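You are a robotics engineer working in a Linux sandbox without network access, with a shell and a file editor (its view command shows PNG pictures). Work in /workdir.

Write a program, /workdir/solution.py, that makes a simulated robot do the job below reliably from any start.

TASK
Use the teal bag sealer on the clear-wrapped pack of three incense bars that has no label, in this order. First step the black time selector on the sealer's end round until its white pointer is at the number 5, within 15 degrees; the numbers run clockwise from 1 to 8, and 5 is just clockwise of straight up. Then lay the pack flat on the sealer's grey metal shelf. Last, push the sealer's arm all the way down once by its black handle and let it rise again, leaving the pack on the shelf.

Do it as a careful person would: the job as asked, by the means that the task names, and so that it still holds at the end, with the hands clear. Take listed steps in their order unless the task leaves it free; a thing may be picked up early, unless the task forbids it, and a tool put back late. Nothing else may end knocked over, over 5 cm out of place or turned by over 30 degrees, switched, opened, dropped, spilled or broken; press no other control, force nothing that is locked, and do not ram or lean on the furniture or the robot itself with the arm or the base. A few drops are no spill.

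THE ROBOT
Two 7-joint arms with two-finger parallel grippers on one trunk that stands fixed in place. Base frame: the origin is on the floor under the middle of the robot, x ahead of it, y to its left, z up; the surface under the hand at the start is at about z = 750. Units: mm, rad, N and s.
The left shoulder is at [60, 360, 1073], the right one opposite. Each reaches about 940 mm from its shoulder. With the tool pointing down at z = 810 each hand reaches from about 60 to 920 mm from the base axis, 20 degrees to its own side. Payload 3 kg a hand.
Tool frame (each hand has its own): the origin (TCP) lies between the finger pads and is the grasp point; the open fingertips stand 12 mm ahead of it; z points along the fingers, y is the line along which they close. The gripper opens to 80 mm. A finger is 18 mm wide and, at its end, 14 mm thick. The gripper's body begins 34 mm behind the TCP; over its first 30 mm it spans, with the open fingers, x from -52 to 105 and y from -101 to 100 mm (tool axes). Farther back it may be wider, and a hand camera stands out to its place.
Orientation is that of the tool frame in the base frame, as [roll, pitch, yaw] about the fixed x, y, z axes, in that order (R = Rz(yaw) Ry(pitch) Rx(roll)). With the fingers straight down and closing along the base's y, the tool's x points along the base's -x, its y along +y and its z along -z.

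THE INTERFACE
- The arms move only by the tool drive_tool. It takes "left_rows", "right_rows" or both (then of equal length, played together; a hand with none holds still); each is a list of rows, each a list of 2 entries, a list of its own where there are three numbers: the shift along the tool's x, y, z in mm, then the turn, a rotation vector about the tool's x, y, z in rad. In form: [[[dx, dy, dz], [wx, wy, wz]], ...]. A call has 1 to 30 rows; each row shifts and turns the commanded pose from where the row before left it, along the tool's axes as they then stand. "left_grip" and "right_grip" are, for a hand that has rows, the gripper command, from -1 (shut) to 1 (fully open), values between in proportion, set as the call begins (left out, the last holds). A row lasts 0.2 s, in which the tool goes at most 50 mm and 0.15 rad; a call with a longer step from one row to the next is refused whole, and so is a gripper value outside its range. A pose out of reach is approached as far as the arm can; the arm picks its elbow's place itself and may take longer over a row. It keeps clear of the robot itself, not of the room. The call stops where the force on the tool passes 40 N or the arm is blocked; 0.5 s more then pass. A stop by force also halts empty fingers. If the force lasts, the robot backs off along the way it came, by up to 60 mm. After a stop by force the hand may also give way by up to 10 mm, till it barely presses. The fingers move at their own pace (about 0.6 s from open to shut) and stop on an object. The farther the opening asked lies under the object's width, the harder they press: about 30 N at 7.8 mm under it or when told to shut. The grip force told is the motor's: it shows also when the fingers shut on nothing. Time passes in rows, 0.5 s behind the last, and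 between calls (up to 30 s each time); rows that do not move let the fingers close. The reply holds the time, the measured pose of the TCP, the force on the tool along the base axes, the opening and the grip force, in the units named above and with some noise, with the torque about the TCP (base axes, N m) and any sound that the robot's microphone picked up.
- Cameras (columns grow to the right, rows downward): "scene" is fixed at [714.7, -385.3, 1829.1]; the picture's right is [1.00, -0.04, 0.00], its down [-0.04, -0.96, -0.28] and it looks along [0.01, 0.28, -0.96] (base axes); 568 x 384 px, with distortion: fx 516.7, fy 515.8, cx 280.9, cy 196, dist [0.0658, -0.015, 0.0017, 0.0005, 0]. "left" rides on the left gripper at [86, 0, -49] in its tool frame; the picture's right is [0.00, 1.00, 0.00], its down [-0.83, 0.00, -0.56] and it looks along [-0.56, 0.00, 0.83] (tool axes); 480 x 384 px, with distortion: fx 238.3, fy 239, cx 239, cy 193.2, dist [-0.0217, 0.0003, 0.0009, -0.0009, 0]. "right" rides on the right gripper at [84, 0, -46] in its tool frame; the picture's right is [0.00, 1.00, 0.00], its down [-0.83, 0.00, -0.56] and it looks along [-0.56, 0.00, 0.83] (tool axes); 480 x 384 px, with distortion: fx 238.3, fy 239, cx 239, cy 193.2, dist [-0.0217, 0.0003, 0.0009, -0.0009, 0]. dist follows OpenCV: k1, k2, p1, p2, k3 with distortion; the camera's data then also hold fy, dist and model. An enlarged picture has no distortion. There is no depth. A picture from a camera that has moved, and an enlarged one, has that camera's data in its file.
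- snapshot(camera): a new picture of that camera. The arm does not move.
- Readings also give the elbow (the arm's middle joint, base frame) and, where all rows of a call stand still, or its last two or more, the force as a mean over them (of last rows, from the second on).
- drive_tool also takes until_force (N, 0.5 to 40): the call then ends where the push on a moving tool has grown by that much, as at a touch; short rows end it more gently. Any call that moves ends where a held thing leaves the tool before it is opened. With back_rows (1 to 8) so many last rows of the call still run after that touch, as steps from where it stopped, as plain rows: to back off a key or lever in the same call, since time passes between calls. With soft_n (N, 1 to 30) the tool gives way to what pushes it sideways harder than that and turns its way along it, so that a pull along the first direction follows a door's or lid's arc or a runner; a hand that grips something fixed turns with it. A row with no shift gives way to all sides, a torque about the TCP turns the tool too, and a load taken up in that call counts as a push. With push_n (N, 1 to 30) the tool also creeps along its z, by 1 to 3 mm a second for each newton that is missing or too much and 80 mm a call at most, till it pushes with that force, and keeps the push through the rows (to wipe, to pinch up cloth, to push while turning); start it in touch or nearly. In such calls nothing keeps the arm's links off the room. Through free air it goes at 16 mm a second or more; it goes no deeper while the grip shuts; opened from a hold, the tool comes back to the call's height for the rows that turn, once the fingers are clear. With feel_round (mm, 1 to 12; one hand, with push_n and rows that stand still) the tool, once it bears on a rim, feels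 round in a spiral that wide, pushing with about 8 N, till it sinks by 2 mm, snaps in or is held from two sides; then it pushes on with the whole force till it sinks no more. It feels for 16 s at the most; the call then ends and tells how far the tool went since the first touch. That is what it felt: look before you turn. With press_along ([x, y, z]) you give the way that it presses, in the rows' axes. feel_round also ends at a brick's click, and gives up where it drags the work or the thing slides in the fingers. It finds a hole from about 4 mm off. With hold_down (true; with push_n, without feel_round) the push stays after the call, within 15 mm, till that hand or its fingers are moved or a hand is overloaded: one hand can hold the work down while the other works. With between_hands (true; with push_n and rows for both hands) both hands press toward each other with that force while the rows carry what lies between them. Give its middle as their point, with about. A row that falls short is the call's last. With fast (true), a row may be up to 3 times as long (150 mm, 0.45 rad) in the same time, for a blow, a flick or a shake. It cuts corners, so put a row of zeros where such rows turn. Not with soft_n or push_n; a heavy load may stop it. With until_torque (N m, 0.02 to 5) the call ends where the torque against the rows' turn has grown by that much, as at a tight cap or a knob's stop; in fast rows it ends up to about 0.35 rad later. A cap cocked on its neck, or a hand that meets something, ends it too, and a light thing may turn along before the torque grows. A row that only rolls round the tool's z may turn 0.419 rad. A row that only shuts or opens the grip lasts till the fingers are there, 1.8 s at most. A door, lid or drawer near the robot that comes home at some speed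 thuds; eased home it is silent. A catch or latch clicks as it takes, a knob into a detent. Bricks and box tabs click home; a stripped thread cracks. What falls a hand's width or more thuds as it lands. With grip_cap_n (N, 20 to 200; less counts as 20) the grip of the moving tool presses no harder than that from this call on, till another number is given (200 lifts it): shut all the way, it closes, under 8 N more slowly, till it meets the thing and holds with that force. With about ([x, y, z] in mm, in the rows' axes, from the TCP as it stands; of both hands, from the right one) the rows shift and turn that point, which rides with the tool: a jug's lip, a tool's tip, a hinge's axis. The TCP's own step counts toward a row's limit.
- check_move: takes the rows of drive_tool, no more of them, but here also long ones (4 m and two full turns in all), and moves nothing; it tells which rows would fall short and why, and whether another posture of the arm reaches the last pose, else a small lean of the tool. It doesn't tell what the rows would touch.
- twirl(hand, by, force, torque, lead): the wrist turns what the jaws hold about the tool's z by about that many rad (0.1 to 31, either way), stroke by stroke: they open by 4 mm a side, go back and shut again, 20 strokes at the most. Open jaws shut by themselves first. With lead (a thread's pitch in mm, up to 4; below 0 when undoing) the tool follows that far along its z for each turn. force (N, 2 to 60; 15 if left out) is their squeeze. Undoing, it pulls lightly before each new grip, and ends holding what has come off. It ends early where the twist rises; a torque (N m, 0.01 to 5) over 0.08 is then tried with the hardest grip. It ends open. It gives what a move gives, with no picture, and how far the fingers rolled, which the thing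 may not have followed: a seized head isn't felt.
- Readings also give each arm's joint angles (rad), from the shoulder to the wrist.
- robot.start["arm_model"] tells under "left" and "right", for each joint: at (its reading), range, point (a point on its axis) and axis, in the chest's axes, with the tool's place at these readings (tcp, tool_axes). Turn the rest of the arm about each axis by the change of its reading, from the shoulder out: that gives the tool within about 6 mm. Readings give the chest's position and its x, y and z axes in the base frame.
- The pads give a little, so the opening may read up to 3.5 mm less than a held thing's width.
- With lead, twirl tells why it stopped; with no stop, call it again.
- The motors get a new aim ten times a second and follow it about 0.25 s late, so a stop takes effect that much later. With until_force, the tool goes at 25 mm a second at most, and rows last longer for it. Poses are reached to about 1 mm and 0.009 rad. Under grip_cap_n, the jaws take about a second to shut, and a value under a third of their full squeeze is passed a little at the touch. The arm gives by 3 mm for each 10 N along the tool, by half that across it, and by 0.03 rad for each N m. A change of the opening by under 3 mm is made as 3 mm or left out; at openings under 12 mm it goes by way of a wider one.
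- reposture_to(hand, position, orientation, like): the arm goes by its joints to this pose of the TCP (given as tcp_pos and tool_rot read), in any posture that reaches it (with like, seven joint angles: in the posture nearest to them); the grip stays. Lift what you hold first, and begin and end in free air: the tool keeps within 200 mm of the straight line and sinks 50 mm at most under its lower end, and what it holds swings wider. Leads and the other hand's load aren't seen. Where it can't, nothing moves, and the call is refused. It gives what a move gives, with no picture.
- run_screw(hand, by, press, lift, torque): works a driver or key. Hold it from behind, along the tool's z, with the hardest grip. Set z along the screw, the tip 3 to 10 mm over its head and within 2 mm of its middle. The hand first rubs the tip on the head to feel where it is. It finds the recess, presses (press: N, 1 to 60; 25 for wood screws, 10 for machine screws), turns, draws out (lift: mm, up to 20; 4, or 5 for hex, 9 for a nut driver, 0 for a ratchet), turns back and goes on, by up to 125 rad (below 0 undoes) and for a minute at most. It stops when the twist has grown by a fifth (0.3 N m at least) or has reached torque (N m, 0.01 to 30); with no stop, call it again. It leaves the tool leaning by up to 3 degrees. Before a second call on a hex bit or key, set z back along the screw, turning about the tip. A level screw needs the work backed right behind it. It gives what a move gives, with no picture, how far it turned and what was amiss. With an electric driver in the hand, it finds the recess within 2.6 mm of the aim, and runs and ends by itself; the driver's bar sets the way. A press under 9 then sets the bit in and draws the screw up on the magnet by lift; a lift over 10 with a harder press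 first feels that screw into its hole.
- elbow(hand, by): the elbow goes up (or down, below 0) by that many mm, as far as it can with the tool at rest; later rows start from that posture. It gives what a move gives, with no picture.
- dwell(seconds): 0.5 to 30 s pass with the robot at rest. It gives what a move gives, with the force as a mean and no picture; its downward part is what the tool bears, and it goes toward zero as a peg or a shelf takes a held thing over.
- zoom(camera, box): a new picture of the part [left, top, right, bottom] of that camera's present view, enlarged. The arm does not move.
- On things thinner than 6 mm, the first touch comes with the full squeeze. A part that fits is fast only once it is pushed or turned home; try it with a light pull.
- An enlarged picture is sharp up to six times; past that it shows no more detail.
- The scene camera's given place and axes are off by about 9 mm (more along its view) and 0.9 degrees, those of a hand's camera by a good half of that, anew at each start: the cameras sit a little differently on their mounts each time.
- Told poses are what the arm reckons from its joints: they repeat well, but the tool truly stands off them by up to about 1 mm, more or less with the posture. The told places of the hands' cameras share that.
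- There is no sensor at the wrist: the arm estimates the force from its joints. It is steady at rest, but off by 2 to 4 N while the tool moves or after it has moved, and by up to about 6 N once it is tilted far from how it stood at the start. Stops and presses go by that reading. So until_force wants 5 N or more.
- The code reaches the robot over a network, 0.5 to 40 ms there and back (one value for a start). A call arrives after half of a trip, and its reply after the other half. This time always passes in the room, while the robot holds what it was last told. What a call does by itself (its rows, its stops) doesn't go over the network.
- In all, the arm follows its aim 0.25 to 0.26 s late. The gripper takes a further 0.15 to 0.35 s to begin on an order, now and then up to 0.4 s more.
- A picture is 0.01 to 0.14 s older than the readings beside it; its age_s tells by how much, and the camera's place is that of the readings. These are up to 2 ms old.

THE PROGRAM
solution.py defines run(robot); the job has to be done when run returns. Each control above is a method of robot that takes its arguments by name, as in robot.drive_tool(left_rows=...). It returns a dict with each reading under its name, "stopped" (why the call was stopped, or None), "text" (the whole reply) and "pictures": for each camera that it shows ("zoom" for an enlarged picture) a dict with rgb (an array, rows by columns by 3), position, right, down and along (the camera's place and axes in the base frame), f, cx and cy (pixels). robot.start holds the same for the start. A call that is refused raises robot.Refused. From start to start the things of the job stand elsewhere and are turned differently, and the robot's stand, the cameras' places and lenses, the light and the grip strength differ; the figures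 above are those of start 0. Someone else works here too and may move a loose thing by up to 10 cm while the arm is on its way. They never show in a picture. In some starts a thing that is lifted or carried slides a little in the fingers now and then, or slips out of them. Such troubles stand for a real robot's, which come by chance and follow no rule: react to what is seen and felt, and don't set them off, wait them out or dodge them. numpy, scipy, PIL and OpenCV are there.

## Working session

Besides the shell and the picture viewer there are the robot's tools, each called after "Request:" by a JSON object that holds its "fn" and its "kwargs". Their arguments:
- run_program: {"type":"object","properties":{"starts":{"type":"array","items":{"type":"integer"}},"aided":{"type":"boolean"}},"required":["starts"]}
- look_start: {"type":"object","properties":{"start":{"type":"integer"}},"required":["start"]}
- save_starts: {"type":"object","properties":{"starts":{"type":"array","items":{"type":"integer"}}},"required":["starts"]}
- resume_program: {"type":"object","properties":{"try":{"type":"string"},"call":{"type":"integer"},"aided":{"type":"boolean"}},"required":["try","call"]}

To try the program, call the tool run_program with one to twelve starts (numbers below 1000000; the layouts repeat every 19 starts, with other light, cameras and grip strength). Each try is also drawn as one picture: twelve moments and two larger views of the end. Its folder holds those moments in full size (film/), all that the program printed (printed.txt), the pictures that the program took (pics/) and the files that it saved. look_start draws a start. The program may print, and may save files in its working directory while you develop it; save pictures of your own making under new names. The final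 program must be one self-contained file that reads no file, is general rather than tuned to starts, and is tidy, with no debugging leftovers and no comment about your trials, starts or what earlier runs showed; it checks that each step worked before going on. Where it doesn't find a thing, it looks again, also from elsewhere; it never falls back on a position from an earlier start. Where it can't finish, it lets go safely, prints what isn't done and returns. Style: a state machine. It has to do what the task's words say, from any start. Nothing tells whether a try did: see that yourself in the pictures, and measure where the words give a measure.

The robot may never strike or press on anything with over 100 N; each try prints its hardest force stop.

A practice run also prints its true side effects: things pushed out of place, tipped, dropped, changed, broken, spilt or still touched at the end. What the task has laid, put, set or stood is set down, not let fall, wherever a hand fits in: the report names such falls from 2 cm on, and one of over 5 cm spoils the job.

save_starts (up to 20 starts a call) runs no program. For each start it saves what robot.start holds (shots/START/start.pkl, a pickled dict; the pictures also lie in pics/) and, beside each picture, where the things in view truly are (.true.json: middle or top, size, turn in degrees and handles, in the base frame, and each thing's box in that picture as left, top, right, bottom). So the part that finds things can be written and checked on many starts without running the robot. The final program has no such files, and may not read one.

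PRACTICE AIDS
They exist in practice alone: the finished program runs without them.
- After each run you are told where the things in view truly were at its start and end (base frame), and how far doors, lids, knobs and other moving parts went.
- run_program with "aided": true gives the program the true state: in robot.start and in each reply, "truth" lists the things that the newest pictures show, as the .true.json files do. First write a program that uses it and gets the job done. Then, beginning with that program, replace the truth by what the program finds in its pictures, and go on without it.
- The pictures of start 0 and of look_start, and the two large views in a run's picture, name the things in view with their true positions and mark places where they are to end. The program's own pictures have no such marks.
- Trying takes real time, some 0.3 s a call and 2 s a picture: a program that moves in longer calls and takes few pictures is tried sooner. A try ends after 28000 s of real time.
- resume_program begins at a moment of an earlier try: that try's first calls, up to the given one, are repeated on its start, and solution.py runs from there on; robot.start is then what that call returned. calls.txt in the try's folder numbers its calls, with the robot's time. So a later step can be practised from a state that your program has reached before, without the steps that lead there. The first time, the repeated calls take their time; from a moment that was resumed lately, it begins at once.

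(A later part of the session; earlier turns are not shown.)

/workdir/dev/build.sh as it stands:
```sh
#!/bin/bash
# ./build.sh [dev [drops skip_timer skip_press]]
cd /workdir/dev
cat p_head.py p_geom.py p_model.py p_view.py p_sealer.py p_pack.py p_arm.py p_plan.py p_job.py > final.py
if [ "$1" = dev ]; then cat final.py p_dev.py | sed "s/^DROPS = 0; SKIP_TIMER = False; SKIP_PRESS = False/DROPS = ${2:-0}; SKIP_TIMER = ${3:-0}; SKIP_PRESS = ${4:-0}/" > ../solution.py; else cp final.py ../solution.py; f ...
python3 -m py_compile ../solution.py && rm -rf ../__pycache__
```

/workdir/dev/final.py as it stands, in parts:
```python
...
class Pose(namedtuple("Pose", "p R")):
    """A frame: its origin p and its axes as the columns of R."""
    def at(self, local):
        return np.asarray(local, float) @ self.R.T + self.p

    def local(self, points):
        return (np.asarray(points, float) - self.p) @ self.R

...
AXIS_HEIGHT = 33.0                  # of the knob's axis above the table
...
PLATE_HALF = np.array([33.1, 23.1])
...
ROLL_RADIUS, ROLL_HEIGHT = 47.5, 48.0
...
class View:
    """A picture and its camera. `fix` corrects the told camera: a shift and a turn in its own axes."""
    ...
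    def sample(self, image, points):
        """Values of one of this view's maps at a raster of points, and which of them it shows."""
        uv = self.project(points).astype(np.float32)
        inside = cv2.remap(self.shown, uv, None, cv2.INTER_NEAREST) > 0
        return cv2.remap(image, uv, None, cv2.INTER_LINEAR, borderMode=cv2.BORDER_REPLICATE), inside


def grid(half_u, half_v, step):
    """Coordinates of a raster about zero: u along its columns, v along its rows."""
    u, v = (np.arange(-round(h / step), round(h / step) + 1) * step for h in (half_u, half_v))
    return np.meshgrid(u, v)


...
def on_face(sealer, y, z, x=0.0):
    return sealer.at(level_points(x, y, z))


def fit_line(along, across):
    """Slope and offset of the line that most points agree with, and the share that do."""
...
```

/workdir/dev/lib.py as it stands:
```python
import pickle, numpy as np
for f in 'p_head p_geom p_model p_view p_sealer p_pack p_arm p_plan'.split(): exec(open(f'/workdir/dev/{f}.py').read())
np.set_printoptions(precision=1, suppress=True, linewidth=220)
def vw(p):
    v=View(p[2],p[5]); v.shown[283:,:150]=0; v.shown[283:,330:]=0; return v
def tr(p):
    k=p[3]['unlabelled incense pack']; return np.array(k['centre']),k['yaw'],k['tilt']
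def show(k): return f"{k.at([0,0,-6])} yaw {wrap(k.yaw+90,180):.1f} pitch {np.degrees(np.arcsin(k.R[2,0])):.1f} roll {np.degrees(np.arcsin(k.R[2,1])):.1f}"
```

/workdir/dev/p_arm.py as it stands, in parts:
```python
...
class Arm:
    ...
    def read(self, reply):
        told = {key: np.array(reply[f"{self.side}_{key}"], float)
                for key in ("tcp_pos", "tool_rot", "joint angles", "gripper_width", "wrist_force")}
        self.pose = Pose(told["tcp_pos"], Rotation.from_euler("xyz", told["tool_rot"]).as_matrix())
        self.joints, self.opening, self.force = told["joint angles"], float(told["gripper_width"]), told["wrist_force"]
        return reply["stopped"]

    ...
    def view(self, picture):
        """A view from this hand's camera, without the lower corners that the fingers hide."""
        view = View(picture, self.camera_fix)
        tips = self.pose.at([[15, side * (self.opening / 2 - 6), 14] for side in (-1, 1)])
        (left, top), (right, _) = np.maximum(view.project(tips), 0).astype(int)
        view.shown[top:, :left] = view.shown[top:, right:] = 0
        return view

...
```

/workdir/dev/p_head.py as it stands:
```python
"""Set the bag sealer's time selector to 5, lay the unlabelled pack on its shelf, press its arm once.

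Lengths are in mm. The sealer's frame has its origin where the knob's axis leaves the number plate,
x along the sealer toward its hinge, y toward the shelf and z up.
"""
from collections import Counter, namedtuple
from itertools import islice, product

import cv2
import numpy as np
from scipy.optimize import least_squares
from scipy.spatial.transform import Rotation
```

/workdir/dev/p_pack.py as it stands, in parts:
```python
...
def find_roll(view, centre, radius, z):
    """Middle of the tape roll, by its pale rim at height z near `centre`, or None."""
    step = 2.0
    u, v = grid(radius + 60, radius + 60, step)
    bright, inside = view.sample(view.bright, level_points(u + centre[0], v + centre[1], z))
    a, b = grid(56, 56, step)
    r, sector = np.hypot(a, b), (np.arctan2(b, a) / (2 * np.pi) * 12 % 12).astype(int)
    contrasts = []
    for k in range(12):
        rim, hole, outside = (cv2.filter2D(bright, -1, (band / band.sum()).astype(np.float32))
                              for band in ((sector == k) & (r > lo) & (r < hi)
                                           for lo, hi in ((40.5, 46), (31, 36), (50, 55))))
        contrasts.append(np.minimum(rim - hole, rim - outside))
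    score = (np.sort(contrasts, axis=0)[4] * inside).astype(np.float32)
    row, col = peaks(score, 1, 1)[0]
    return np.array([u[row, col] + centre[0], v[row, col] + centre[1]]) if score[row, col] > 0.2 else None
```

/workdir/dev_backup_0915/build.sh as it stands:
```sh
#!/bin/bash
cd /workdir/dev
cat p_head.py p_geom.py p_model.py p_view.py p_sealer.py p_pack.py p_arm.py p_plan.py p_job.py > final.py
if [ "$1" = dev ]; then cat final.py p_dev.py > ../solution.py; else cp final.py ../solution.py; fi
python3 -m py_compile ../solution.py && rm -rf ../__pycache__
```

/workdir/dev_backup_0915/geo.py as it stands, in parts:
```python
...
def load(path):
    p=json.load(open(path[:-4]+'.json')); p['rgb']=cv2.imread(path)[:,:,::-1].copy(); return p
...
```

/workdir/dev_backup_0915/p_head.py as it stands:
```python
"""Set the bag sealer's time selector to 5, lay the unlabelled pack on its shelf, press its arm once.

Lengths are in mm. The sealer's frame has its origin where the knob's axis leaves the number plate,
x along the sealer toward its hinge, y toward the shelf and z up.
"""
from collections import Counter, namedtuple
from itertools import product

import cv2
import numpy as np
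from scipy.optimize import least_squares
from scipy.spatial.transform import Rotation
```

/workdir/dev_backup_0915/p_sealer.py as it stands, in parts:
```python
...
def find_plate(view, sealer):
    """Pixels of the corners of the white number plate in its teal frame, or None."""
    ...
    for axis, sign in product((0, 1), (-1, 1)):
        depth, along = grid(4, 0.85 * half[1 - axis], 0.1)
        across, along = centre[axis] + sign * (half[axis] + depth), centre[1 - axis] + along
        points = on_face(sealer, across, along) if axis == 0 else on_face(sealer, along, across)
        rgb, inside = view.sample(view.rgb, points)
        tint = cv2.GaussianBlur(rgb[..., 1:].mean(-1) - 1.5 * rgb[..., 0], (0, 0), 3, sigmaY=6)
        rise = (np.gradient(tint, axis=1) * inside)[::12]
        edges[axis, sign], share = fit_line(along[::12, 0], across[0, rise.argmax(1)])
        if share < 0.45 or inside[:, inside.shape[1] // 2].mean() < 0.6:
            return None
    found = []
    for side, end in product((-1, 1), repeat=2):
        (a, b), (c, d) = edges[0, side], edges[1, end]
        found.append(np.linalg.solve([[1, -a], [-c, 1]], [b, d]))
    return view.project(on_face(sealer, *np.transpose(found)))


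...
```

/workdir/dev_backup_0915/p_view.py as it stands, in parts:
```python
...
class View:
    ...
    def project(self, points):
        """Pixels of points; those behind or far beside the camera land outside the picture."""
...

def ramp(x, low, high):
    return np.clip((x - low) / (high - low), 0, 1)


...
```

```bash
cd /workdir/dev; cat p_plan.py; ls ../runs | tail -80 | tr '\n' ' '
```

```text
# ---------------------------------------------------------------- planning

def box_points(box, spacing=18.0):
    points = corners(*(np.linspace(lo, hi, int(np.ceil((hi - lo) / spacing)) + 1) for lo, hi in box))
    return points[box_distance(points, box) > -1e-6]


HAND = np.vstack([box_points(box) for box in (
    ((-21, 21), (-102, 102), (-50, -34)),       # body
    ((-32, 32), (-102, 102), (-100, -50)),
    ((-53, 106), (-26, 26), (-83, -45)),        # camera and its bracket
    ((-45, 45), (-45, 45), (-250, -100)))])     # wrist
OPEN_HAND = np.vstack([HAND, box_points(((-10, 10), (-56, 56), (-34, -6)))])
SHUT_HAND = np.vstack([HAND, box_points(((-10, 10), (-22, 22), (-34, -6)))])
CAMERA = (86, 0, -49)
FINGERTIPS = corners((-8, 8), (-50, -25, 25, 50), [12])
PACK_TOP = box_points((*zip(-PACK_HALF, PACK_HALF), (0, 0)))
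HAND_GAP, FOREARM_GAP = 11.0, 80.0              # kept to things, from the hand's skin and the forearm's axis
ELBOW_WALL_GAP, WRIST_WALL_GAP = 130.0, 105.0
TIP_GAP = 2.0                                   # under the fingertips when they grip the pack
CARRY_GAP = 18.0                                # between the carried pack and the shelf
HOVER = 85.0                                    # from where the hand looks at the pack down to where it takes it

Way = namedtuple("Way", "margin poses joints")
Transfer = namedtuple("Transfer", "approach grip lift carry place")     # grip and touch: in the pack's frame
Slide = namedtuple("Slide", "approach touch shift")


def fingertips_at(p, yaw, lean):
    """Tool pose that puts the lowest edge of the fingertips at p."""
    hand = hand_down(p, yaw, lean)
    return hand.shifted(-hand.R @ [8.5 * np.sign(lean), 0, 12])


def crossings(start, goal):
    """The straight way between two poses, with the hand turning the short, then the long way round."""
    short = rotvec(goal.R @ start.R.T)
    yield [goal]
    if abs(short[2]) > 0.5:
        yield [Pose(start.p + t * (goal.p - start.p),
                    turn("z", -360 * np.sign(short[2]) * t) @ rotmat(t * short) @ start.R)
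               for t in np.linspace(0, 1, 7)[1:]]


def by_cost(options):
    return [option[1:] for option in sorted(options, key=lambda option: option[0])]


class Room:
    """The sealer, the wall behind it and the tape roll, and the ways that keep an arm clear of them."""

    def __init__(self, sealer):
        self.sealer, self.roll = sealer, None
        self.blocked = []                       # grasps on the way to which the fingers met something

    @property
    def table(self):
        return self.sealer.p[2] - AXIS_HEIGHT

    @property
    def shelf(self):
        return self.sealer.p[2] + DECK

    def distance(self, points):
        """From the nearest of these points to the wall or a thing that stands on the table."""
        local = self.sealer.local(points)
        found = [box_distance(local[:, None], (BODY, HINGE_BLOCK, SHELF)),
                 box_distance(arm_frame().local(local)[:, None], (ARM_BAR, HANDLE)), local[:, 1] - WALL_Y]
        if self.roll is not None:
            beside = np.linalg.norm(points[:, :2] - self.roll, axis=1) - ROLL_RADIUS
            found.append(np.hypot(np.maximum(beside, 0), np.maximum(points[:, 2] - self.table - ROLL_HEIGHT, 0)))
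        return min(distances.min() for distances in found)

    def clearance(self, tool, shape):
        points = tool.at(shape)
        return min(self.distance(points), points[:, 2].min() - self.table) - HAND_GAP

    def fits(self, chain, tool, shape):
        return chain.spare_reach(tool) > 0 and self.clearance(tool, shape) > 0

    def shelf_margin(self, pack):
        """How far inside the shelf's edges the whole pack is, seen from above."""
        return -box_distance(self.sealer.local(pack.at(PACK_TOP))[:, :2], SHELF[:2]).max()

    def foresee(self, chain, joints, poses, shape=None):
        """The way through these poses, with its least margin in mm to the arm's limits and the room."""
        least = np.inf
        for pose in steps(chain.place(joints)[0], poses, 25, 0.1):
            joints = chain.follow(joints, pose)
            tool, points, _ = chain.place(joints)
            elbow, wrist = points[3], points[5]
            free_angle = min(np.min(joints - chain.low), np.min(chain.high - joints), joints[3] - 0.6) - 0.1
            to_wall = self.sealer.local([elbow, wrist])[:, 1] - WALL_Y - (ELBOW_WALL_GAP, WRIST_WALL_GAP)
            least = min(least, 150 * free_angle, 40 - 15 * np.linalg.norm(tool.p - pose.p), to_wall.min(),
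                        self.distance(np.linspace(elbow, wrist, 8)) - FOREARM_GAP,
                        np.inf if shape is None else self.clearance(pose, shape))
            if least < -40:
                break
        return Way(least, poses, joints)

    def way(self, chain, joints, goal, shape, onward=()):
        """The better of the crossings to `goal`, judged together with the poses that follow it."""
        ways = []
        for poses in crossings(chain.place(joints)[0], goal):
            ways.append(self.foresee(chain, joints, poses + list(onward), shape)._replace(poses=poses))
            if ways[-1].margin > 0:
                break
        return max(ways, key=lambda way: way.margin)

    def grips(self, chain, pack):
        """Costs and poses, in the pack's frame, of the grips that leave the hand clear and in reach."""
        for yaw, along, lean in product((0, 180), range(-45, 46, 15), (0, 8, -8, 16, -16, 24, -24)):
            grip = fingertips_at([along, 0, TIP_GAP - PACK_HEIGHT], yaw, lean)
            grasp = pack * grip
            tips = grasp.at(FINGERTIPS)
            if (self.fits(chain, grasp, OPEN_HAND) and min(self.distance(tips), tips[:, 2].min() - self.table) > 0
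                    and all(gap(grasp, other)[0] > 10 for other in self.blocked)):
                twist = wrap(pack.yaw + yaw - chain.facing(pack.p))
                yield abs(along) / 15 + abs(lean) / 7 + abs(twist) / 150, grip

    def places(self, pack):
        """Costs and poses of the pack lying well within the shelf."""
        for x, y, yaw in product((135, 115, 95, 75), (137, 155, 173), range(0, 360, 15)):
            place = self.sealer * upright([x, y, DECK + PACK_HEIGHT], yaw)
            margin = self.shelf_margin(place)
            if margin > 12:
                yield (np.hypot(*([x, y] - SHELF_MIDDLE)) / 40 + max(0.0, 24 - margin) / 12
                       + abs(wrap(place.yaw - pack.yaw)) / 120), place

    def plan_transfer(self, chain, joints, pack):
        """How to take the pack from where it lies to the shelf, or None."""
        lift = UP * max(self.shelf + CARRY_GAP + PACK_HEIGHT - pack.at(PACK_TOP)[:, 2].min(), CARRY_GAP)
        grips, approaches = list(self.grips(chain, pack)), {}
        for number, grip, place in by_cost((grip_cost + place_cost, number, grip, place)
                                           for place_cost, place in self.places(pack)
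                                           for number, (grip_cost, grip) in enumerate(grips)):
            grasp, release = pack * grip, place * grip
            if number not in approaches:
                approaches[number] = self.way(chain, joints, grasp.shifted(HOVER * pack.R[:, 2]), OPEN_HAND,
                                              [grasp, grasp.shifted(lift)])
            approach = approaches[number]
            if approach.margin > 0 and all(self.fits(chain, release.shifted(z * UP), OPEN_HAND) for z in (0, 70)):
                laden = np.vstack([OPEN_HAND, grip.local(PACK_TOP + 8 * UP)])
                carry = self.way(chain, approach.joints, release.shifted(CARRY_GAP * UP), laden,
                                 [release, release.shifted(70 * UP)])
                if carry.margin > 0:
                    return Transfer(approach.poses, grip, lift, carry.poses, place)
        return None

    def easy_shifts(self, chain, pack):
        """Costs and shifts that take the pack past nothing to where it is easy to grip."""
        support = SHELF[:2] if pack.p[2] > self.shelf else BARE_TABLE

        def overhang(pack):
            return max(0.0, box_distance(self.sealer.local(pack.at(PACK_TOP))[:, :2], support).max())

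        def easy(grasp):
            return min(chain.spare_reach(grasp), self.clearance(grasp, OPEN_HAND)) > 6

        for length, heading in product((20, 35, 50, 70, 95, 125, 160), range(0, 360, 20)):
            shift = turn("z", heading)[:, 0] * length
            passing = [self.distance(pack.shifted(t * shift).at(PACK_TOP)) for t in np.linspace(0, 1, 6)]
            left_over = overhang(pack.shifted(shift))
            if min(passing) > min(passing[0], 10) - 1 and left_over < overhang(pack) + 1:
                grips = [abs(along) for along, yaw in product((0, -15, 15, -30, 30), (0, 180))
                         if easy(pack.shifted(shift) * fingertips_at([along, 0, -4], yaw, 0))]
                if grips:
                    yield length / 25 + grips[0] / 20 + left_over / 8, shift

    def away_from_shelf(self, point):
        local = self.sealer.local(point)[:2]
        outward = np.r_[local - np.clip(local, *np.transpose(SHELF[:2])), 0]
        return self.sealer.R @ outward / np.linalg.norm(outward)

    def plan_slide(self, chain, joints, pack, shifts):
        """How to draw the pack under a fingertip by one of these shifts, given with their costs, or None."""
        shifts = sorted(shifts, key=lambda option: option[0])[:6]
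        touches = [(abs(along) / 20 + abs(lean) / 12 + abs(yaw) / 90,
                    fingertips_at(pack.at([along, 0, 0]), chain.facing(pack.p) + yaw, lean))
                   for along in (0, -25, 25, -50, 50) for yaw in range(-90, 181, 30)
                   for lean in (0, 12, 22, -12, -24, -36)]
        for touch, shift in by_cost((touch_cost + shift_cost, touch, shift) for touch_cost, touch in touches
                                    for shift_cost, shift in shifts):
            end = touch.shifted(shift)
            if self.fits(chain, touch, SHUT_HAND) and self.fits(chain, end, SHUT_HAND):
                approach = self.way(chain, joints, touch.shifted(HOVER * UP), SHUT_HAND,
                                    [touch, end, end.shifted(HOVER * UP)])
                if approach.margin > 0:
                    return Slide(approach.poses, pack.inverse() * touch, shift)
        return None


002_start1 003_start0 004_start0 005_start0 006_start14 006_start7 006_start9 007_start3 008_start3 008_start6 009_start0 009_start1 009_start14 009_start15 009_start2 009_start4 009_start5 009_start9 010_start2 011_start1 011_start2 011_start5 011_start9 012_start10 012_start11 012_start12 012_start13 012_start16 012_start8 013_start12 013_start14 013_start17 013_start18 013_start23 013_start26 014_start19 014_start21 014_start22 014_start23 014_start26 
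```

```bash
cd /workdir/dev; cat > t20.py <<'EOF'
from lib import *
import glob
def diag(view, sealer):
    step = 0.5
    y, z = grid(80, 65, step)
    green, _ = view.sample(view.green, on_face(sealer, y, z))
    contrast, centre, half = -1, None, None
    for scale in np.arange(0.84, 1.2, 0.04):
        size = scale * PLATE_HALF
        u, v = grid(size[0] + 4, size[1] + 4, step)
        depth = np.minimum(size[0] - np.abs(u), size[1] - np.abs(v))
        frame, rim = (depth < -0.5) & (depth > -3.6), (depth > 0.5) & (depth < 5)
        kernel = (frame / frame.sum() - rim / rim.sum()).astype(np.float32)
        _, value, _, (col, row) = cv2.minMaxLoc(cv2.filter2D(green, -1, kernel))
        if value > contrast:
            contrast, centre, half = value, np.array([y[row, col], z[row, col]]), size
    out=[]
    for axis, sign in product((0, 1), (-1, 1)):
        depth, along = grid(4, 0.85 * half[1 - axis], 0.1)
        across, along = centre[axis] + sign * (half[axis] + depth), centre[1 - axis] + along
        points = on_face(sealer, across, along) if axis == 0 else on_face(sealer, along, across)
        rgb, inside = view.sample(view.rgb, points)
        tint = cv2.GaussianBlur(rgb[..., 1:].mean(-1) - 1.5 * rgb[..., 0], (0, 0), 3, sigmaY=6)
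        rise = (np.gradient(tint, axis=1) * inside)[::12]
        e, share = fit_line(along[::12, 0], across[0, rise.argmax(1)])
        out.append((round(float(share),2), round(float(inside[:, inside.shape[1] // 2].mean()),2)))
    return contrast, centre, half[0]/PLATE_HALF[0], out
for f in sorted(glob.glob('../runs/01[0-4]*/pics.pkl')):
    P=pickle.load(open(f,'rb'))
    for p in P:
        if p[1] in('measure_sealer',) and 'dist' not in p[2] or (p[1]=='measure_sealer' and p[2]['f']>300):
            v=View(p[2],p[5]); S=Pose(*p[4])
            c,ce,s,o=diag(v,S)
            print(f[8:-9],p[0],f'{c:.2f}',ce,f'{s:.2f}',[a for a,b in o],min(b for a,b in o), '' if min(a for a,b in o)>=0.55 and c>0.18 else '<<<<')
EOF
python3 t20.py
```

```text
011_start1 5 0.28 [-7.5  5. ] 0.96 [1.0, 1.0, 0.7, 1.0] 1.0 
011_start1 7 0.31 [1.  0.5] 0.96 [1.0, 1.0, 1.0, 1.0] 1.0 
011_start1 9 0.34 [-0.5  0.5] 1.00 [1.0, 1.0, 1.0, 1.0] 1.0 
011_start1 11 0.34 [-1.5  0. ] 1.00 [1.0, 1.0, 1.0, 1.0] 1.0 
011_start2 7 0.28 [0.5 1.5] 1.08 [1.0, 1.0, 0.63, 1.0] 1.0 
011_start2 9 0.30 [-1.5  0.5] 1.00 [1.0, 1.0, 1.0, 1.0] 1.0 
011_start2 11 0.34 [ 0.  -0.5] 1.00 [1.0, 1.0, 1.0, 1.0] 1.0 
011_start2 13 0.35 [1. 4.] 1.00 [1.0, 1.0, 1.0, 1.0] 1.0 
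011_start5 7 0.28 [1.  3.5] 0.96 [1.0, 1.0, 0.63, 1.0] 1.0 
011_start5 9 0.30 [5. 1.] 1.00 [1.0, 1.0, 1.0, 1.0] 1.0 
011_start5 11 0.32 [-7.  0.] 1.00 [1.0, 1.0, 1.0, 1.0] 1.0 
011_start5 13 0.34 [0.  4.5] 0.92 [1.0, 1.0, 1.0, 1.0] 1.0 
011_start9 5 0.29 [2.5 3. ] 1.00 [1.0, 1.0, 0.68, 1.0] 1.0 
011_start9 7 0.30 [-0.5  1. ] 0.96 [1.0, 1.0, 1.0, 1.0] 1.0 
011_start9 9 0.33 [-0.5  0. ] 1.00 [1.0, 1.0, 1.0, 1.0] 1.0 
011_start9 11 0.34 [-3.   3.5] 1.00 [1.0, 1.0, 1.0, 1.0] 1.0 
012_start10 5 0.30 [6.5 8.5] 0.92 [1.0, 1.0, 0.8, 1.0] 1.0 
012_start10 7 0.29 [4. 1.] 1.00 [1.0, 1.0, 1.0, 1.0] 1.0 
012_start10 9 0.33 [-5.  1.] 1.00 [1.0, 1.0, 1.0, 1.0] 1.0 
012_start10 11 0.34 [-2.  -0.5] 0.96 [1.0, 1.0, 1.0, 1.0] 1.0 
012_start11 5 0.29 [-2.5  4.5] 0.96 [1.0, 1.0, 0.76, 1.0] 1.0 
012_start11 7 0.31 [0. 0.] 1.00 [1.0, 1.0, 1.0, 1.0] 1.0 
012_start11 9 0.33 [-2.  1.] 0.96 [1.0, 1.0, 1.0, 1.0] 1.0 
012_start11 11 0.35 [1.5 0.5] 0.96 [1.0, 1.0, 1.0, 1.0] 1.0 
012_start12 5 0.28 [-2. -1.] 1.00 [1.0, 1.0, 0.6, 1.0] 1.0 
012_start12 7 0.30 [0.5 0.5] 1.00 [1.0, 1.0, 1.0, 1.0] 1.0 
012_start12 9 0.34 [-0.5  0.5] 1.00 [1.0, 1.0, 1.0, 1.0] 1.0 
012_start12 11 0.34 [-0.5  3.5] 1.00 [1.0, 1.0, 1.0, 1.0] 1.0 
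012_start13 7 0.27 [-1.  1.] 1.00 [1.0, 1.0, 0.66, 1.0] 1.0 
012_start13 9 0.32 [ 2.5 -1. ] 1.00 [1.0, 1.0, 1.0, 1.0] 1.0 
012_start13 11 0.33 [-0.5  1.5] 0.96 [1.0, 1.0, 1.0, 1.0] 1.0 
012_start13 13 0.34 [3. 0.] 0.96 [1.0, 1.0, 1.0, 1.0] 1.0 
012_start16 5 0.27 [2. 2.] 1.00 [1.0, 1.0, 0.62, 1.0] 1.0 
012_start16 7 0.30 [1.5 1. ] 0.96 [1.0, 1.0, 1.0, 1.0] 1.0 
012_start16 9 0.32 [-3. -1.] 1.00 [1.0, 1.0, 1.0, 1.0] 1.0 
012_start16 11 0.33 [-5.   2.5] 0.96 [1.0, 1.0, 1.0, 1.0] 1.0 
012_start8 5 0.30 [4.  5.5] 1.00 [1.0, 1.0, 0.81, 1.0] 1.0 
012_start8 7 0.33 [-1. -1.] 1.00 [1.0, 1.0, 1.0, 1.0] 1.0 
012_start8 9 0.34 [6. 0.] 0.96 [1.0, 1.0, 1.0, 1.0] 1.0 
012_start8 11 0.36 [ 1.5 -1. ] 1.04 [1.0, 1.0, 1.0, 1.0] 1.0 
013_start12 5 0.29 [-2.  -0.5] 1.00 [1.0, 1.0, 0.6, 1.0] 1.0 
013_start12 7 0.30 [0.5 0.5] 1.00 [1.0, 1.0, 1.0, 1.0] 1.0 
013_start12 9 0.33 [-0.5  0.5] 1.00 [1.0, 1.0, 1.0, 1.0] 1.0 
013_start12 11 0.34 [-0.5  3.5] 1.00 [1.0, 1.0, 1.0, 1.0] 1.0 
013_start14 5 0.29 [-4.   3.5] 0.96 [1.0, 1.0, 0.72, 1.0] 1.0 
013_start14 7 0.32 [-1.5  0.5] 1.00 [1.0, 1.0, 1.0, 1.0] 1.0 
013_start14 9 0.34 [1.5 1. ] 0.96 [1.0, 1.0, 1.0, 1.0] 1.0 
013_start14 11 0.36 [ 2.  -0.5] 1.00 [1.0, 1.0, 1.0, 1.0] 1.0 
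013_start17 5 0.28 [ 0.  -2.5] 1.00 [1.0, 1.0, 0.62, 1.0] 1.0 
013_start17 7 0.29 [-1.5  1.5] 0.96 [1.0, 1.0, 1.0, 1.0] 1.0 
013_start17 9 0.33 [ 0.  -1.5] 1.00 [1.0, 1.0, 1.0, 1.0] 1.0 
013_start17 11 0.35 [-5.5  4.5] 1.00 [1.0, 1.0, 1.0, 1.0] 1.0 
013_start18 5 0.29 [ 2. -1.] 1.04 [1.0, 1.0, 0.59, 1.0] 1.0 
013_start18 7 0.30 [-2.   0.5] 0.96 [1.0, 1.0, 1.0, 1.0] 1.0 
013_start18 9 0.34 [ 1.5 -0.5] 1.00 [1.0, 1.0, 1.0, 1.0] 1.0 
013_start18 11 0.32 [-1.5  7.5] 1.00 [1.0, 1.0, 1.0, 0.96] 0.94 
013_start23 5 0.29 [6.  1.5] 1.00 [1.0, 1.0, 0.6, 1.0] 1.0 
013_start23 7 0.31 [1. 0.] 1.00 [1.0, 1.0, 1.0, 1.0] 1.0 
013_start23 9 0.32 [1.5 1.5] 1.00 [1.0, 1.0, 1.0, 1.0] 1.0 
013_start23 11 0.35 [3.  2.5] 1.00 [1.0, 1.0, 1.0, 1.0] 1.0 
013_start26 7 0.28 [0.  2.5] 1.00 [1.0, 1.0, 0.66, 1.0] 1.0 
013_start26 9 0.32 [-1.5 -0.5] 1.00 [1.0, 1.0, 1.0, 1.0] 1.0 
013_start26 11 0.35 [2.5 2. ] 0.96 [1.0, 1.0, 1.0, 1.0] 1.0 
013_start26 13 0.36 [4.5 0. ] 1.00 [1.0, 1.0, 1.0, 1.0] 1.0 
014_start19 5 0.29 [ 1.5 -5.5] 1.00 [1.0, 1.0, 0.62, 1.0] 1.0 
014_start19 7 0.29 [1.5 0.5] 1.00 [1.0, 1.0, 1.0, 1.0] 1.0 
014_start19 9 0.33 [-2.5  1. ] 1.00 [1.0, 1.0, 1.0, 1.0] 1.0 
014_start19 11 0.35 [-3.  -1.5] 0.96 [1.0, 1.0, 1.0, 1.0] 1.0 
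014_start21 5 0.28 [2.5 2. ] 1.00 [1.0, 1.0, 0.6, 1.0] 1.0 
014_start21 7 0.31 [0.  0.5] 0.96 [1.0, 1.0, 1.0, 1.0] 1.0 
014_start21 9 0.35 [-1.5 -0.5] 1.00 [1.0, 1.0, 1.0, 1.0] 1.0 
014_start21 11 0.34 [-3.5  2.5] 1.00 [1.0, 1.0, 1.0, 1.0] 1.0 
014_start22 5 0.28 [ 9. 65.] 0.84 [0.79, 0.86, 0.7, 1.0] 0.0 
014_start22 11 0.30 [ 9. 65.] 0.84 [0.79, 0.82, 0.72, 1.0] 0.0 
014_start22 17 0.29 [ 9. 65.] 0.84 [0.79, 0.82, 0.7, 1.0] 0.0 
014_start22 23 0.29 [-0.5 -3. ] 1.00 [1.0, 1.0, 0.66, 1.0] 1.0 
014_start22 25 0.30 [-2.   0.5] 0.96 [1.0, 1.0, 1.0, 1.0] 1.0 
014_start22 27 0.33 [ 2.  -0.5] 1.00 [1.0, 1.0, 1.0, 1.0] 1.0 
014_start22 29 0.33 [-5.  1.] 1.00 [1.0, 1.0, 1.0, 1.0] 1.0 
014_start23 5 0.29 [6. 2.] 1.00 [1.0, 1.0, 0.62, 1.0] 1.0 
014_start23 7 0.32 [ 1.5 -0.5] 1.00 [1.0, 1.0, 1.0, 1.0] 1.0 
014_start23 9 0.33 [1.5 1. ] 1.00 [1.0, 1.0, 1.0, 1.0] 1.0 
014_start23 11 0.35 [3.  2.5] 1.00 [1.0, 1.0, 1.0, 1.0] 1.0 
014_start26 7 0.29 [0. 2.] 1.00 [1.0, 1.0, 0.68, 1.0] 1.0 
014_start26 9 0.32 [-1.  -0.5] 1.00 [1.0, 1.0, 1.0, 1.0] 1.0 
014_start26 11 0.35 [2. 2.] 0.96 [1.0, 1.0, 1.0, 1.0] 1.0 
014_start26 13 0.36 [4. 0.] 1.00 [1.0, 1.0, 1.0, 1.0] 1.0 
```

```bash
cd /workdir/dev; python3 - <<'EOF'
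s=open('p_sealer.py').read()
s=s.replace("""    green, _ = view.sample(view.green, on_face(sealer, y, z))
""","""    green, inside = view.sample(view.green, on_face(sealer, y, z))
""")
s=s.replace("""        frame, rim = (depth < -0.5) & (depth > -3.6), (depth > 0.5) & (depth < 5)
        kernel = (frame / frame.sum() - rim / rim.sum()).astype(np.float32)
        _, value, _, (col, row) = cv2.minMaxLoc(cv2.filter2D(green, -1, kernel))
""","""        frame, rim = (depth < -0.5) & (depth > -3.6), (depth > 0.5) & (depth < 5)
        in_view = band_mean(inside, rim) > 0.8
        _, value, _, (col, row) = cv2.minMaxLoc((band_mean(green, frame) - band_mean(green, rim)) * in_view)
""")
s=s.replace("if share < 0.45 or","if share < 0.4 or")
open('p_sealer.py','w').write(s)
s=open('p_view.py').read()
s=s.replace('''def ramp(''','''def band_mean(image, band):
    """The mean of the image over this pattern of cells, laid round each of its cells."""
    kernel = np.float32(band / band.sum())
    return cv2.filter2D(np.float32(image), -1, kernel, borderType=cv2.BORDER_CONSTANT)


def ramp(''')
open('p_view.py','w').write(s)
s=open('p_pack.py').read()
s=s.replace("""        rim, hole, outside = (cv2.filter2D(bright, -1, (band / band.sum()).astype(np.float32))
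                              for band in ((sector == k) & (r > lo) & (r < hi)
                                           for lo, hi in ((40.5, 46), (31, 36), (50, 55))))
""","""        rim, hole, outside = (band_mean(bright, (sector == k) & (r > low) & (r < high))
                              for low, high in ((40.5, 46), (31, 36), (50, 55)))
""")
s=s.replace("""    score = (np.sort(contrasts, axis=0)[4] * inside).astype(np.float32)
""","""    score = np.sort(contrasts, axis=0)[4] * (inside & (np.hypot(u, v) <= radius))
""")
open('p_pack.py','w').write(s)
EOF
cat > t21.py <<'EOF'
from lib import *
import glob
bad=0;n=0
for f in sorted(glob.glob('../runs/01[0-9]*/pics.pkl')):
    P=pickle.load(open(f,'rb'))
    for p in P:
        if p[1] in('measure_sealer','read_timer') and p[2]['f']>300:
            v=View(p[2],p[5]); S=Pose(*p[4]); n+=1
            if find_plate(v,S) is None: print(f,p[0]); bad+=1
print(n,bad)
errs=[];miss=0;n=0;far=0
for f in sorted(glob.glob('../runs/01[0-9]*/pics.pkl')):
    P=pickle.load(open(f,'rb'))
    first=True
    for p in P:
        if p[1]=='survey' and 'packing tape roll' in p[3]:
            v=vw(p); S=Pose(*p[4]); n+=1
            c=S.at([0,260,0]); t=np.array(p[3]['packing tape roll']['centre'])
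            r=find_roll(v,c,400,S.p[2]-AXIS_HEIGHT+ROLL_HEIGHT)
            if r is None: miss+=1; print('miss',f[8:-9],p[0],first,S.local(t),v.project(t))
            else:
                errs.append(np.linalg.norm(r-t[:2]))
                if errs[-1]>15: print('far',f[8:-9],p[0],errs[-1],first)
            first=False
print(n,miss,np.percentile(errs,[50,90,100]))
EOF
python3 t21.py
```

```text
113 0
miss 013_start23 49 False [-163.1  439.   -10.3] [424.  -20.2]
miss 013_start23 57 False [-163.1  439.   -10.3] [422.9 -21.2]
miss 013_start23 75 False [-163.1  439.   -10.3] [422.7 -20.8]
miss 013_start23 96 False [-163.1  439.   -10.3] [422.1 -19.6]
miss 013_start23 108 False [-163.1  439.   -10.3] [423.9 -21.4]
miss 013_start23 119 False [-163.1  439.   -10.3] [422.5 -21.3]
miss 013_start23 143 False [-163.1  439.   -10.3] [421.7 -21.1]
miss 013_start23 162 False [-163.1  439.   -10.3] [422. -20.]
miss 013_start23 183 False [-163.1  439.   -10.3] [421.6 -21.7]
miss 013_start23 192 False [-163.1  439.   -10.3] [423.9 -22.1]
miss 013_start23 199 False [-163.1  439.   -10.3] [423.3 -20.1]
miss 013_start23 208 False [-163.1  439.   -10.3] [422.9 -20.8]
miss 013_start26 43 False [-162.1  438.6  -10.1] [429.5 -21.7]
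miss 013_start26 62 False [-162.1  438.6  -10.1] [428.1 -22.4]
miss 013_start26 71 False [-162.1  438.6  -10.1] [429.3 -21.1]
miss 013_start26 92 False [-162.1  438.6  -10.1] [428.6 -20. ]
miss 013_start26 112 False [-162.1  438.6  -10.1] [427.1 -20.2]
miss 013_start26 132 False [-162.1  438.6  -10.1] [426.1 -19.1]
miss 013_start26 153 False [-162.1  438.6  -10.1] [427.2 -20.8]
miss 013_start26 170 False [-162.1  438.6  -10.1] [428.  -19.3]
miss 013_start26 187 False [-162.1  438.6  -10.1] [428.8 -21.4]
miss 013_start26 199 False [-162.1  438.6  -10.1] [426.5 -19. ]
miss 014_start26 42 False [-161.6  438.7  -10.6] [427.3 -19.8]
208 23 [1.9 4.1 5.6]
```

```bash
cd /workdir/dev; ./build.sh; awk 'length>120{print FILENAME": "FNR": "length}' ../solution.py; wc -l ../solution.py; python3 -m pyflakes ../solution.py 2>&1 | head; python3 - <<'EOF'
import ast,re,collections
src=open('/workdir/solution.py').read()
t=ast.parse(src)
names=set()
for n in ast.walk(t):
    if isinstance(n,(ast.FunctionDef,ast.ClassDef)): names.add(n.name)
    if isinstance(n,ast.Name) and isinstance(n.ctx,ast.Store): names.add(n.id)
    if isinstance(n,ast.Attribute) and isinstance(n.ctx,ast.Store): names.add(n.attr)
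    if isinstance(n,ast.alias): names.add((n.asname or n.name).split('.')[0])
    if isinstance(n,ast.arg): names.add(n.arg)
w=collections.Counter(re.findall(r'[A-Za-z_]\w*',src))
print([n for n in names if w[n]<2])
EOF
grep -n "#" ../solution.py | grep -v -- "-----" | cut -c1-150
```

```text
1237 ../solution.py
python3.13: No module named pyflakes
['__mul__']
85:AXIS_HEIGHT = 33.0                  # of the knob's axis above the table
86:DECK = 29.0                         # top of the sealer's body and shelf, above the knob's axis
90:NUMBER_FIVE = 270 / 7 / 2           # degrees clockwise of straight up: eight numbers span 270
93:HANDLE_SPOT = np.array([-252.0, 0.0, 29.0])     # middle of the handle's top, in the arm's frame
94:WALL_Y = -245.0                     # the wall runs along the table on the side away from the shelf
95:BARE_TABLE = ((-260, 75), (275, 490))   # between the empty bags, the labelled packs and the paper
104:PACK_HALF = np.array([83.0, 24.5])  # with its wrap
122:        self.shown = np.ones(self.rgb.shape[:2], np.uint8)      # 0 where the fingers are in the way
374:# The pack's frame lies in the middle of its top, with x along its bars.
391:PACK_SEEN = 0.05                    # the least quality that counts as the pack
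680:    ((-21, 21), (-102, 102), (-50, -34)),       # body
682:    ((-53, 106), (-26, 26), (-83, -45)),        # camera and its bracket
683:    ((-45, 45), (-45, 45), (-250, -100)))])     # wrist
689:HAND_GAP, FOREARM_GAP = 11.0, 80.0              # kept to things, from the hand's skin and the forearm's axis
691:TIP_GAP = 2.0                                   # under the fingertips when they grip the pack
692:CARRY_GAP = 18.0                                # between the carried pack and the shelf
693:HOVER = 85.0                                    # from where the hand looks at the pack down to where it takes it
696:Transfer = namedtuple("Transfer", "approach grip lift carry place")     # grip and touch: in the pack's frame
725:        self.blocked = []                       # grasps on the way to which the fingers met something
869:# Places of the hand in the sealer's frame.
874:KNOB_LEAN, KNOB_ROLL, STROKE = 19.0, -12.0, 30.0    # strokes keep the hand rolled away from the wall
876:LIGHT_TOUCH, TOUCH, FIRM_PUSH = 6.0, 8.0, 21.0      # N
919:    # -- moving and looking
973:    # -- states
```

Request:
{"fn": "run_program", "kwargs": {"starts": [114,115,116,117,118,119,120,121,122,123]}}

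```text
start 114: the program ran to its end; ended at 168 s after 89 calls; force stops 0; side effects: none; picture: runs/015_start114/film.png
truly, at the start (base frame, mm): sealer time dial middle [742.0, -310.0, 783.0], turned to 38.6 degrees (shut 0.0, open 270.0); unlabelled incense pack middle [743.0, 15.0, 756.0], turned 84.0 degrees; sealer shelf top [885.0, -205.0, 812.0], turned -90.0 degrees; sealer arm middle [904.0, -310.0, 917.0], turned to -0.0 degrees (shut 0.0, open 30.0)
truly, at the end (base frame, mm): sealer time dial middle [742.0, -311.0, 783.0], turned to 157.0 degrees (shut 0.0, open 270.0); unlabelled incense pack middle [826.0, -174.0, 818.0], turned 0.0 degrees; sealer shelf top [885.0, -205.0, 812.0], turned -90.0 degrees; sealer arm middle [904.0, -310.0, 917.0], turned to -0.0 degrees (shut 0.0, open 30.0); new cellophane bag middle [638.0, -75.0, 750.0]; new cellophane bag middle [638.0, -155.0, 750.0]; packing tape roll middle [587.0, 129.0, 774.0], turned -90.0 degrees
truly, parts that move: sealer time dial turns from 0 (shut) to 270 (open) degrees: 38.6 at the start, 38.6 to 157 on the way, 157 at the end; sealer arm turns from 0 (shut) to 30 (open) degrees: -0 at the start, -0 to 30 on the way, -0 at the end
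Done.

start 115: the program ran to its end; ended at 164 s after 87 calls; force stops 1, the hardest at 40 N; side effects: none; picture: runs/015_start115/film.png
truly, at the start (base frame, mm): sealer time dial middle [692.0, -310.0, 783.0], turned to 38.6 degrees (shut 0.0, open 270.0); unlabelled incense pack middle [721.0, 3.0, 756.0], turned 91.0 degrees; sealer shelf top [835.0, -205.0, 812.0], turned -90.0 degrees; sealer arm middle [854.0, -310.0, 917.0], turned to -0.0 degrees (shut 0.0, open 30.0)
truly, at the end (base frame, mm): sealer time dial middle [692.0, -310.0, 783.0], turned to 155.3 degrees (shut 0.0, open 270.0); unlabelled incense pack middle [836.0, -174.0, 818.0], turned 75.0 degrees; sealer shelf top [835.0, -205.0, 812.0], turned -90.0 degrees; sealer arm middle [854.0, -310.0, 917.0], turned to -0.0 degrees (shut 0.0, open 30.0); new cellophane bag middle [588.0, -75.0, 750.0]; new cellophane bag middle [588.0, -155.0, 750.0]; packing tape roll middle [537.0, 129.0, 774.0], turned -90.0 degrees
truly, parts that move: sealer time dial turns from 0 (shut) to 270 (open) degrees: 38.6 at the start, 38.6 to 155.3 on the way, 155.3 at the end; sealer arm turns from 0 (shut) to 30 (open) degrees: -0 at the start, -0 to 29.8 on the way, -0 at the end
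Done.

start 116: the program ran to its end; ended at 171 s after 89 calls; force stops 0; side effects: none; picture: runs/015_start116/film.png
truly, at the start (base frame, mm): sealer time dial middle [742.0, -310.0, 783.0], turned to 38.6 degrees (shut 0.0, open 270.0); unlabelled incense pack middle [700.0, 21.0, 756.0], turned -105.0 degrees; sealer shelf top [885.0, -205.0, 812.0], turned -90.0 degrees; sealer arm middle [904.0, -310.0, 917.0], turned to -0.0 degrees (shut 0.0, open 30.0)
truly, at the end (base frame, mm): sealer time dial middle [742.0, -311.0, 783.0], turned to 154.5 degrees (shut 0.0, open 270.0); unlabelled incense pack middle [824.0, -175.0, 818.0], turned 180.0 degrees; sealer shelf top [885.0, -205.0, 812.0], turned -90.0 degrees; sealer arm middle [904.0, -310.0, 917.0], turned to -0.0 degrees (shut 0.0, open 30.0); new cellophane bag middle [638.0, -75.0, 750.0]; new cellophane bag middle [638.0, -155.0, 750.0]; packing tape roll middle [587.0, 129.0, 774.0], turned -90.0 degrees
truly, parts that move: sealer time dial turns from 0 (shut) to 270 (open) degrees: 38.6 at the start, 38.6 to 154.5 on the way, 154.5 at the end; sealer arm turns from 0 (shut) to 30 (open) degrees: -0 at the start, -0 to 30 on the way, -0 at the end
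Done.

start 117: the program ran to its end; ended at 164 s after 87 calls; force stops 0; side effects: none; picture: runs/015_start117/film.png
truly, at the start (base frame, mm): sealer time dial middle [642.0, -310.0, 783.0], turned to 38.6 degrees (shut 0.0, open 270.0); unlabelled incense pack middle [585.0, 47.0, 756.0], turned 3.0 degrees; sealer shelf top [785.0, -205.0, 812.0], turned -90.0 degrees; sealer arm middle [804.0, -310.0, 917.0], turned to -0.0 degrees (shut 0.0, open 30.0)
truly, at the end (base frame, mm): sealer time dial middle [642.0, -311.0, 783.0], turned to 157.6 degrees (shut 0.0, open 270.0); unlabelled incense pack middle [786.0, -173.0, 818.0], turned -60.0 degrees; sealer shelf top [785.0, -206.0, 812.0], turned -90.0 degrees; sealer arm middle [804.0, -311.0, 917.0], turned to -0.0 degrees (shut 0.0, open 30.0); new cellophane bag middle [538.0, -75.0, 750.0]; new cellophane bag middle [538.0, -155.0, 750.0]; packing tape roll middle [487.0, 129.0, 774.0], turned -90.0 degrees
truly, parts that move: sealer time dial turns from 0 (shut) to 270 (open) degrees: 38.6 at the start, 38.6 to 157.6 on the way, 157.6 at the end; sealer arm turns from 0 (shut) to 30 (open) degrees: -0 at the start, -0 to 30 on the way, -0 at the end
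Done.

start 118: the program ran to its end; ended at 250 s after 126 calls; force stops 2, the hardest at 40 N; side effects: none; picture: runs/015_start118/film.png
truly, at the start (base frame, mm): sealer time dial middle [592.0, -360.0, 783.0], turned to 38.6 degrees (shut 0.0, open 270.0); unlabelled incense pack middle [529.0, -35.0, 756.0], turned 98.0 degrees; sealer shelf top [735.0, -255.0, 812.0], turned -90.0 degrees; sealer arm middle [754.0, -360.0, 917.0], turned to -0.0 degrees (shut 0.0, open 30.0); packing tape roll middle [437.0, 79.0, 774.0], turned -90.0 degrees; new cellophane bag middle [488.0, -125.0, 750.0]
truly, at the end (base frame, mm): sealer time dial middle [592.0, -360.0, 783.0], turned to 154.6 degrees (shut 0.0, open 270.0); unlabelled incense pack middle [738.0, -204.0, 818.0], turned 90.0 degrees; sealer shelf top [735.0, -255.0, 812.0], turned -90.0 degrees; sealer arm middle [754.0, -360.0, 917.0], turned to -0.0 degrees (shut 0.0, open 30.0); new cellophane bag middle [488.0, -125.0, 750.0]; new cellophane bag middle [488.0, -205.0, 750.0]; packing tape roll middle [437.0, 79.0, 774.0], turned -90.0 degrees
truly, parts that move: sealer time dial turns from 0 (shut) to 270 (open) degrees: 38.6 at the start, 38.6 to 154.6 on the way, 154.6 at the end; sealer arm turns from 0 (shut) to 30 (open) degrees: -0 at the start, -0 to 29.5 on the way, -0 at the end
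pick: the pack isn't where it was
carry: the right hand was stopped: stopped in row 4 (right hand): the held thing left the tool; the commanded pose is now the measured one
Done.

start 119: the program ran to its end; ended at 183 s after 98 calls; force stops 0; side effects: none; picture: runs/015_start119/film.png
truly, at the start (base frame, mm): sealer time dial middle [542.0, -310.0, 783.0], turned to 38.6 degrees (shut 0.0, open 270.0); unlabelled incense pack middle [518.0, 84.0, 756.0], turned 152.0 degrees; sealer shelf top [685.0, -205.0, 812.0], turned -90.0 degrees; sealer arm middle [704.0, -310.0, 917.0], turned to -0.0 degrees (shut 0.0, open 30.0)
truly, at the end (base frame, mm): sealer time dial middle [542.0, -311.0, 783.0], turned to 157.0 degrees (shut 0.0, open 270.0); unlabelled incense pack middle [690.0, -175.0, 818.0], turned 75.0 degrees; sealer shelf top [685.0, -206.0, 812.0], turned -90.0 degrees; sealer arm middle [704.0, -310.0, 917.0], turned to -0.0 degrees (shut 0.0, open 30.0); new cellophane bag middle [438.0, -75.0, 750.0]; new cellophane bag middle [438.0, -155.0, 750.0]; packing tape roll middle [387.0, 129.0, 774.0], turned -90.0 degrees
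truly, parts that move: sealer time dial turns from 0 (shut) to 270 (open) degrees: 38.6 at the start, 38.6 to 157 on the way, 157 at the end; sealer arm turns from 0 (shut) to 30 (open) degrees: -0 at the start, -0 to 30 on the way, -0 at the end
pick: the pack isn't where it was
Done.

start 120: the program ran to its end; ended at 199 s after 103 calls; force stops 0; side effects: none; picture: runs/015_start120/film.png
truly, at the start (base frame, mm): sealer time dial middle [742.0, -310.0, 783.0], turned to 38.6 degrees (shut 0.0, open 270.0); unlabelled incense pack middle [740.0, 81.0, 756.0], turned 37.0 degrees; sealer shelf top [885.0, -205.0, 812.0], turned -90.0 degrees; sealer arm middle [904.0, -310.0, 917.0], turned to -0.0 degrees (shut 0.0, open 30.0)
truly, at the end (base frame, mm): sealer time dial middle [742.0, -310.0, 783.0], turned to 152.4 degrees (shut 0.0, open 270.0); unlabelled incense pack middle [823.0, -176.0, 818.0], turned 0.0 degrees; sealer shelf top [885.0, -205.0, 812.0], turned -90.0 degrees; sealer arm middle [904.0, -310.0, 917.0], turned to -0.0 degrees (shut 0.0, open 30.0); new cellophane bag middle [638.0, -75.0, 750.0]; new cellophane bag middle [638.0, -155.0, 750.0]; packing tape roll middle [587.0, 129.0, 774.0], turned -90.0 degrees
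truly, parts that move: sealer time dial turns from 0 (shut) to 270 (open) degrees: 38.6 at the start, 38.6 to 152.4 on the way, 152.4 at the end; sealer arm turns from 0 (shut) to 30 (open) degrees: -0 at the start, -0 to 30 on the way, -0 at the end
Done.

start 121: the program ran to its end; ended at 198 s after 101 calls; force stops 0; side effects: none; picture: runs/015_start121/film.png
truly, at the start (base frame, mm): sealer time dial middle [742.0, -360.0, 783.0], turned to 38.6 degrees (shut 0.0, open 270.0); unlabelled incense pack middle [753.0, 14.0, 756.0], turned 1.0 degrees; sealer shelf top [885.0, -255.0, 812.0], turned -90.0 degrees; sealer arm middle [904.0, -360.0, 917.0], turned to -0.0 degrees (shut 0.0, open 30.0)
truly, at the end (base frame, mm): sealer time dial middle [742.0, -361.0, 783.0], turned to 155.7 degrees (shut 0.0, open 270.0); unlabelled incense pack middle [886.0, -223.0, 818.0], turned -105.0 degrees; sealer shelf top [885.0, -255.0, 812.0], turned -90.0 degrees; sealer arm middle [904.0, -360.0, 917.0], turned to -0.0 degrees (shut 0.0, open 30.0); new cellophane bag middle [638.0, -125.0, 750.0]; new cellophane bag middle [638.0, -205.0, 750.0]; packing tape roll middle [587.0, 79.0, 774.0], turned -90.0 degrees
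truly, parts that move: sealer time dial turns from 0 (shut) to 270 (open) degrees: 38.6 at the start, 38.6 to 155.7 on the way, 155.7 at the end; sealer arm turns from 0 (shut) to 30 (open) degrees: -0 at the start, -0 to 30 on the way, -0 at the end
pick: the pack isn't where it was
Done.

start 122: the program ran to its end; ended at 171 s after 87 calls; force stops 0; side effects: none; picture: runs/015_start122/film.png
truly, at the start (base frame, mm): sealer time dial middle [542.0, -310.0, 783.0], turned to 38.6 degrees (shut 0.0, open 270.0); unlabelled incense pack middle [538.0, 66.0, 756.0], turned 6.0 degrees; sealer shelf top [685.0, -205.0, 812.0], turned -90.0 degrees; sealer arm middle [704.0, -310.0, 917.0], turned to -0.0 degrees (shut 0.0, open 30.0); packing tape roll middle [387.0, 129.0, 774.0], turned -90.0 degrees
truly, at the end (base frame, mm): sealer time dial middle [542.0, -311.0, 783.0], turned to 158.0 degrees (shut 0.0, open 270.0); unlabelled incense pack middle [685.0, -156.0, 818.0], turned -105.0 degrees; sealer shelf top [685.0, -205.0, 812.0], turned -90.0 degrees; sealer arm middle [704.0, -310.0, 917.0], turned to -0.0 degrees (shut 0.0, open 30.0); new cellophane bag middle [438.0, -75.0, 750.0]; new cellophane bag middle [438.0, -155.0, 750.0]; packing tape roll middle [387.0, 129.0, 774.0], turned -90.0 degrees
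truly, parts that move: sealer time dial turns from 0 (shut) to 270 (open) degrees: 38.6 at the start, 38.6 to 158 on the way, 158 at the end; sealer arm turns from 0 (shut) to 30 (open) degrees: -0 at the start, -0 to 30 on the way, -0 at the end
Done.

start 123: the program ran to its end; ended at 201 s after 101 calls; force stops 0; side effects: none; picture: runs/015_start123/film.png
truly, at the start (base frame, mm): sealer time dial middle [542.0, -310.0, 783.0], turned to 38.6 degrees (shut 0.0, open 270.0); unlabelled incense pack middle [399.0, 10.0, 756.0], turned -79.0 degrees; sealer shelf top [685.0, -205.0, 812.0], turned -90.0 degrees; sealer arm middle [704.0, -310.0, 917.0], turned to -0.0 degrees (shut 0.0, open 30.0); packing tape roll middle [387.0, 129.0, 774.0], turned -90.0 degrees; new cellophane bag middle [438.0, -75.0, 750.0]
truly, at the end (base frame, mm): sealer time dial middle [542.0, -310.0, 783.0], turned to 157.1 degrees (shut 0.0, open 270.0); unlabelled incense pack middle [686.0, -154.0, 818.0], turned -75.0 degrees; sealer shelf top [685.0, -205.0, 812.0], turned -90.0 degrees; sealer arm middle [704.0, -310.0, 917.0], turned to -0.0 degrees (shut 0.0, open 30.0); new cellophane bag middle [438.0, -75.0, 750.0]; new cellophane bag middle [438.0, -155.0, 750.0]; packing tape roll middle [387.0, 129.0, 774.0], turned -90.0 degrees
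truly, parts that move: sealer time dial turns from 0 (shut) to 270 (open) degrees: 38.6 at the start, 38.6 to 157.1 on the way, 157.1 at the end; sealer arm turns from 0 (shut) to 30 (open) degrees: -0 at the start, -0 to 30 on the way, -0 at the end
Done.
```

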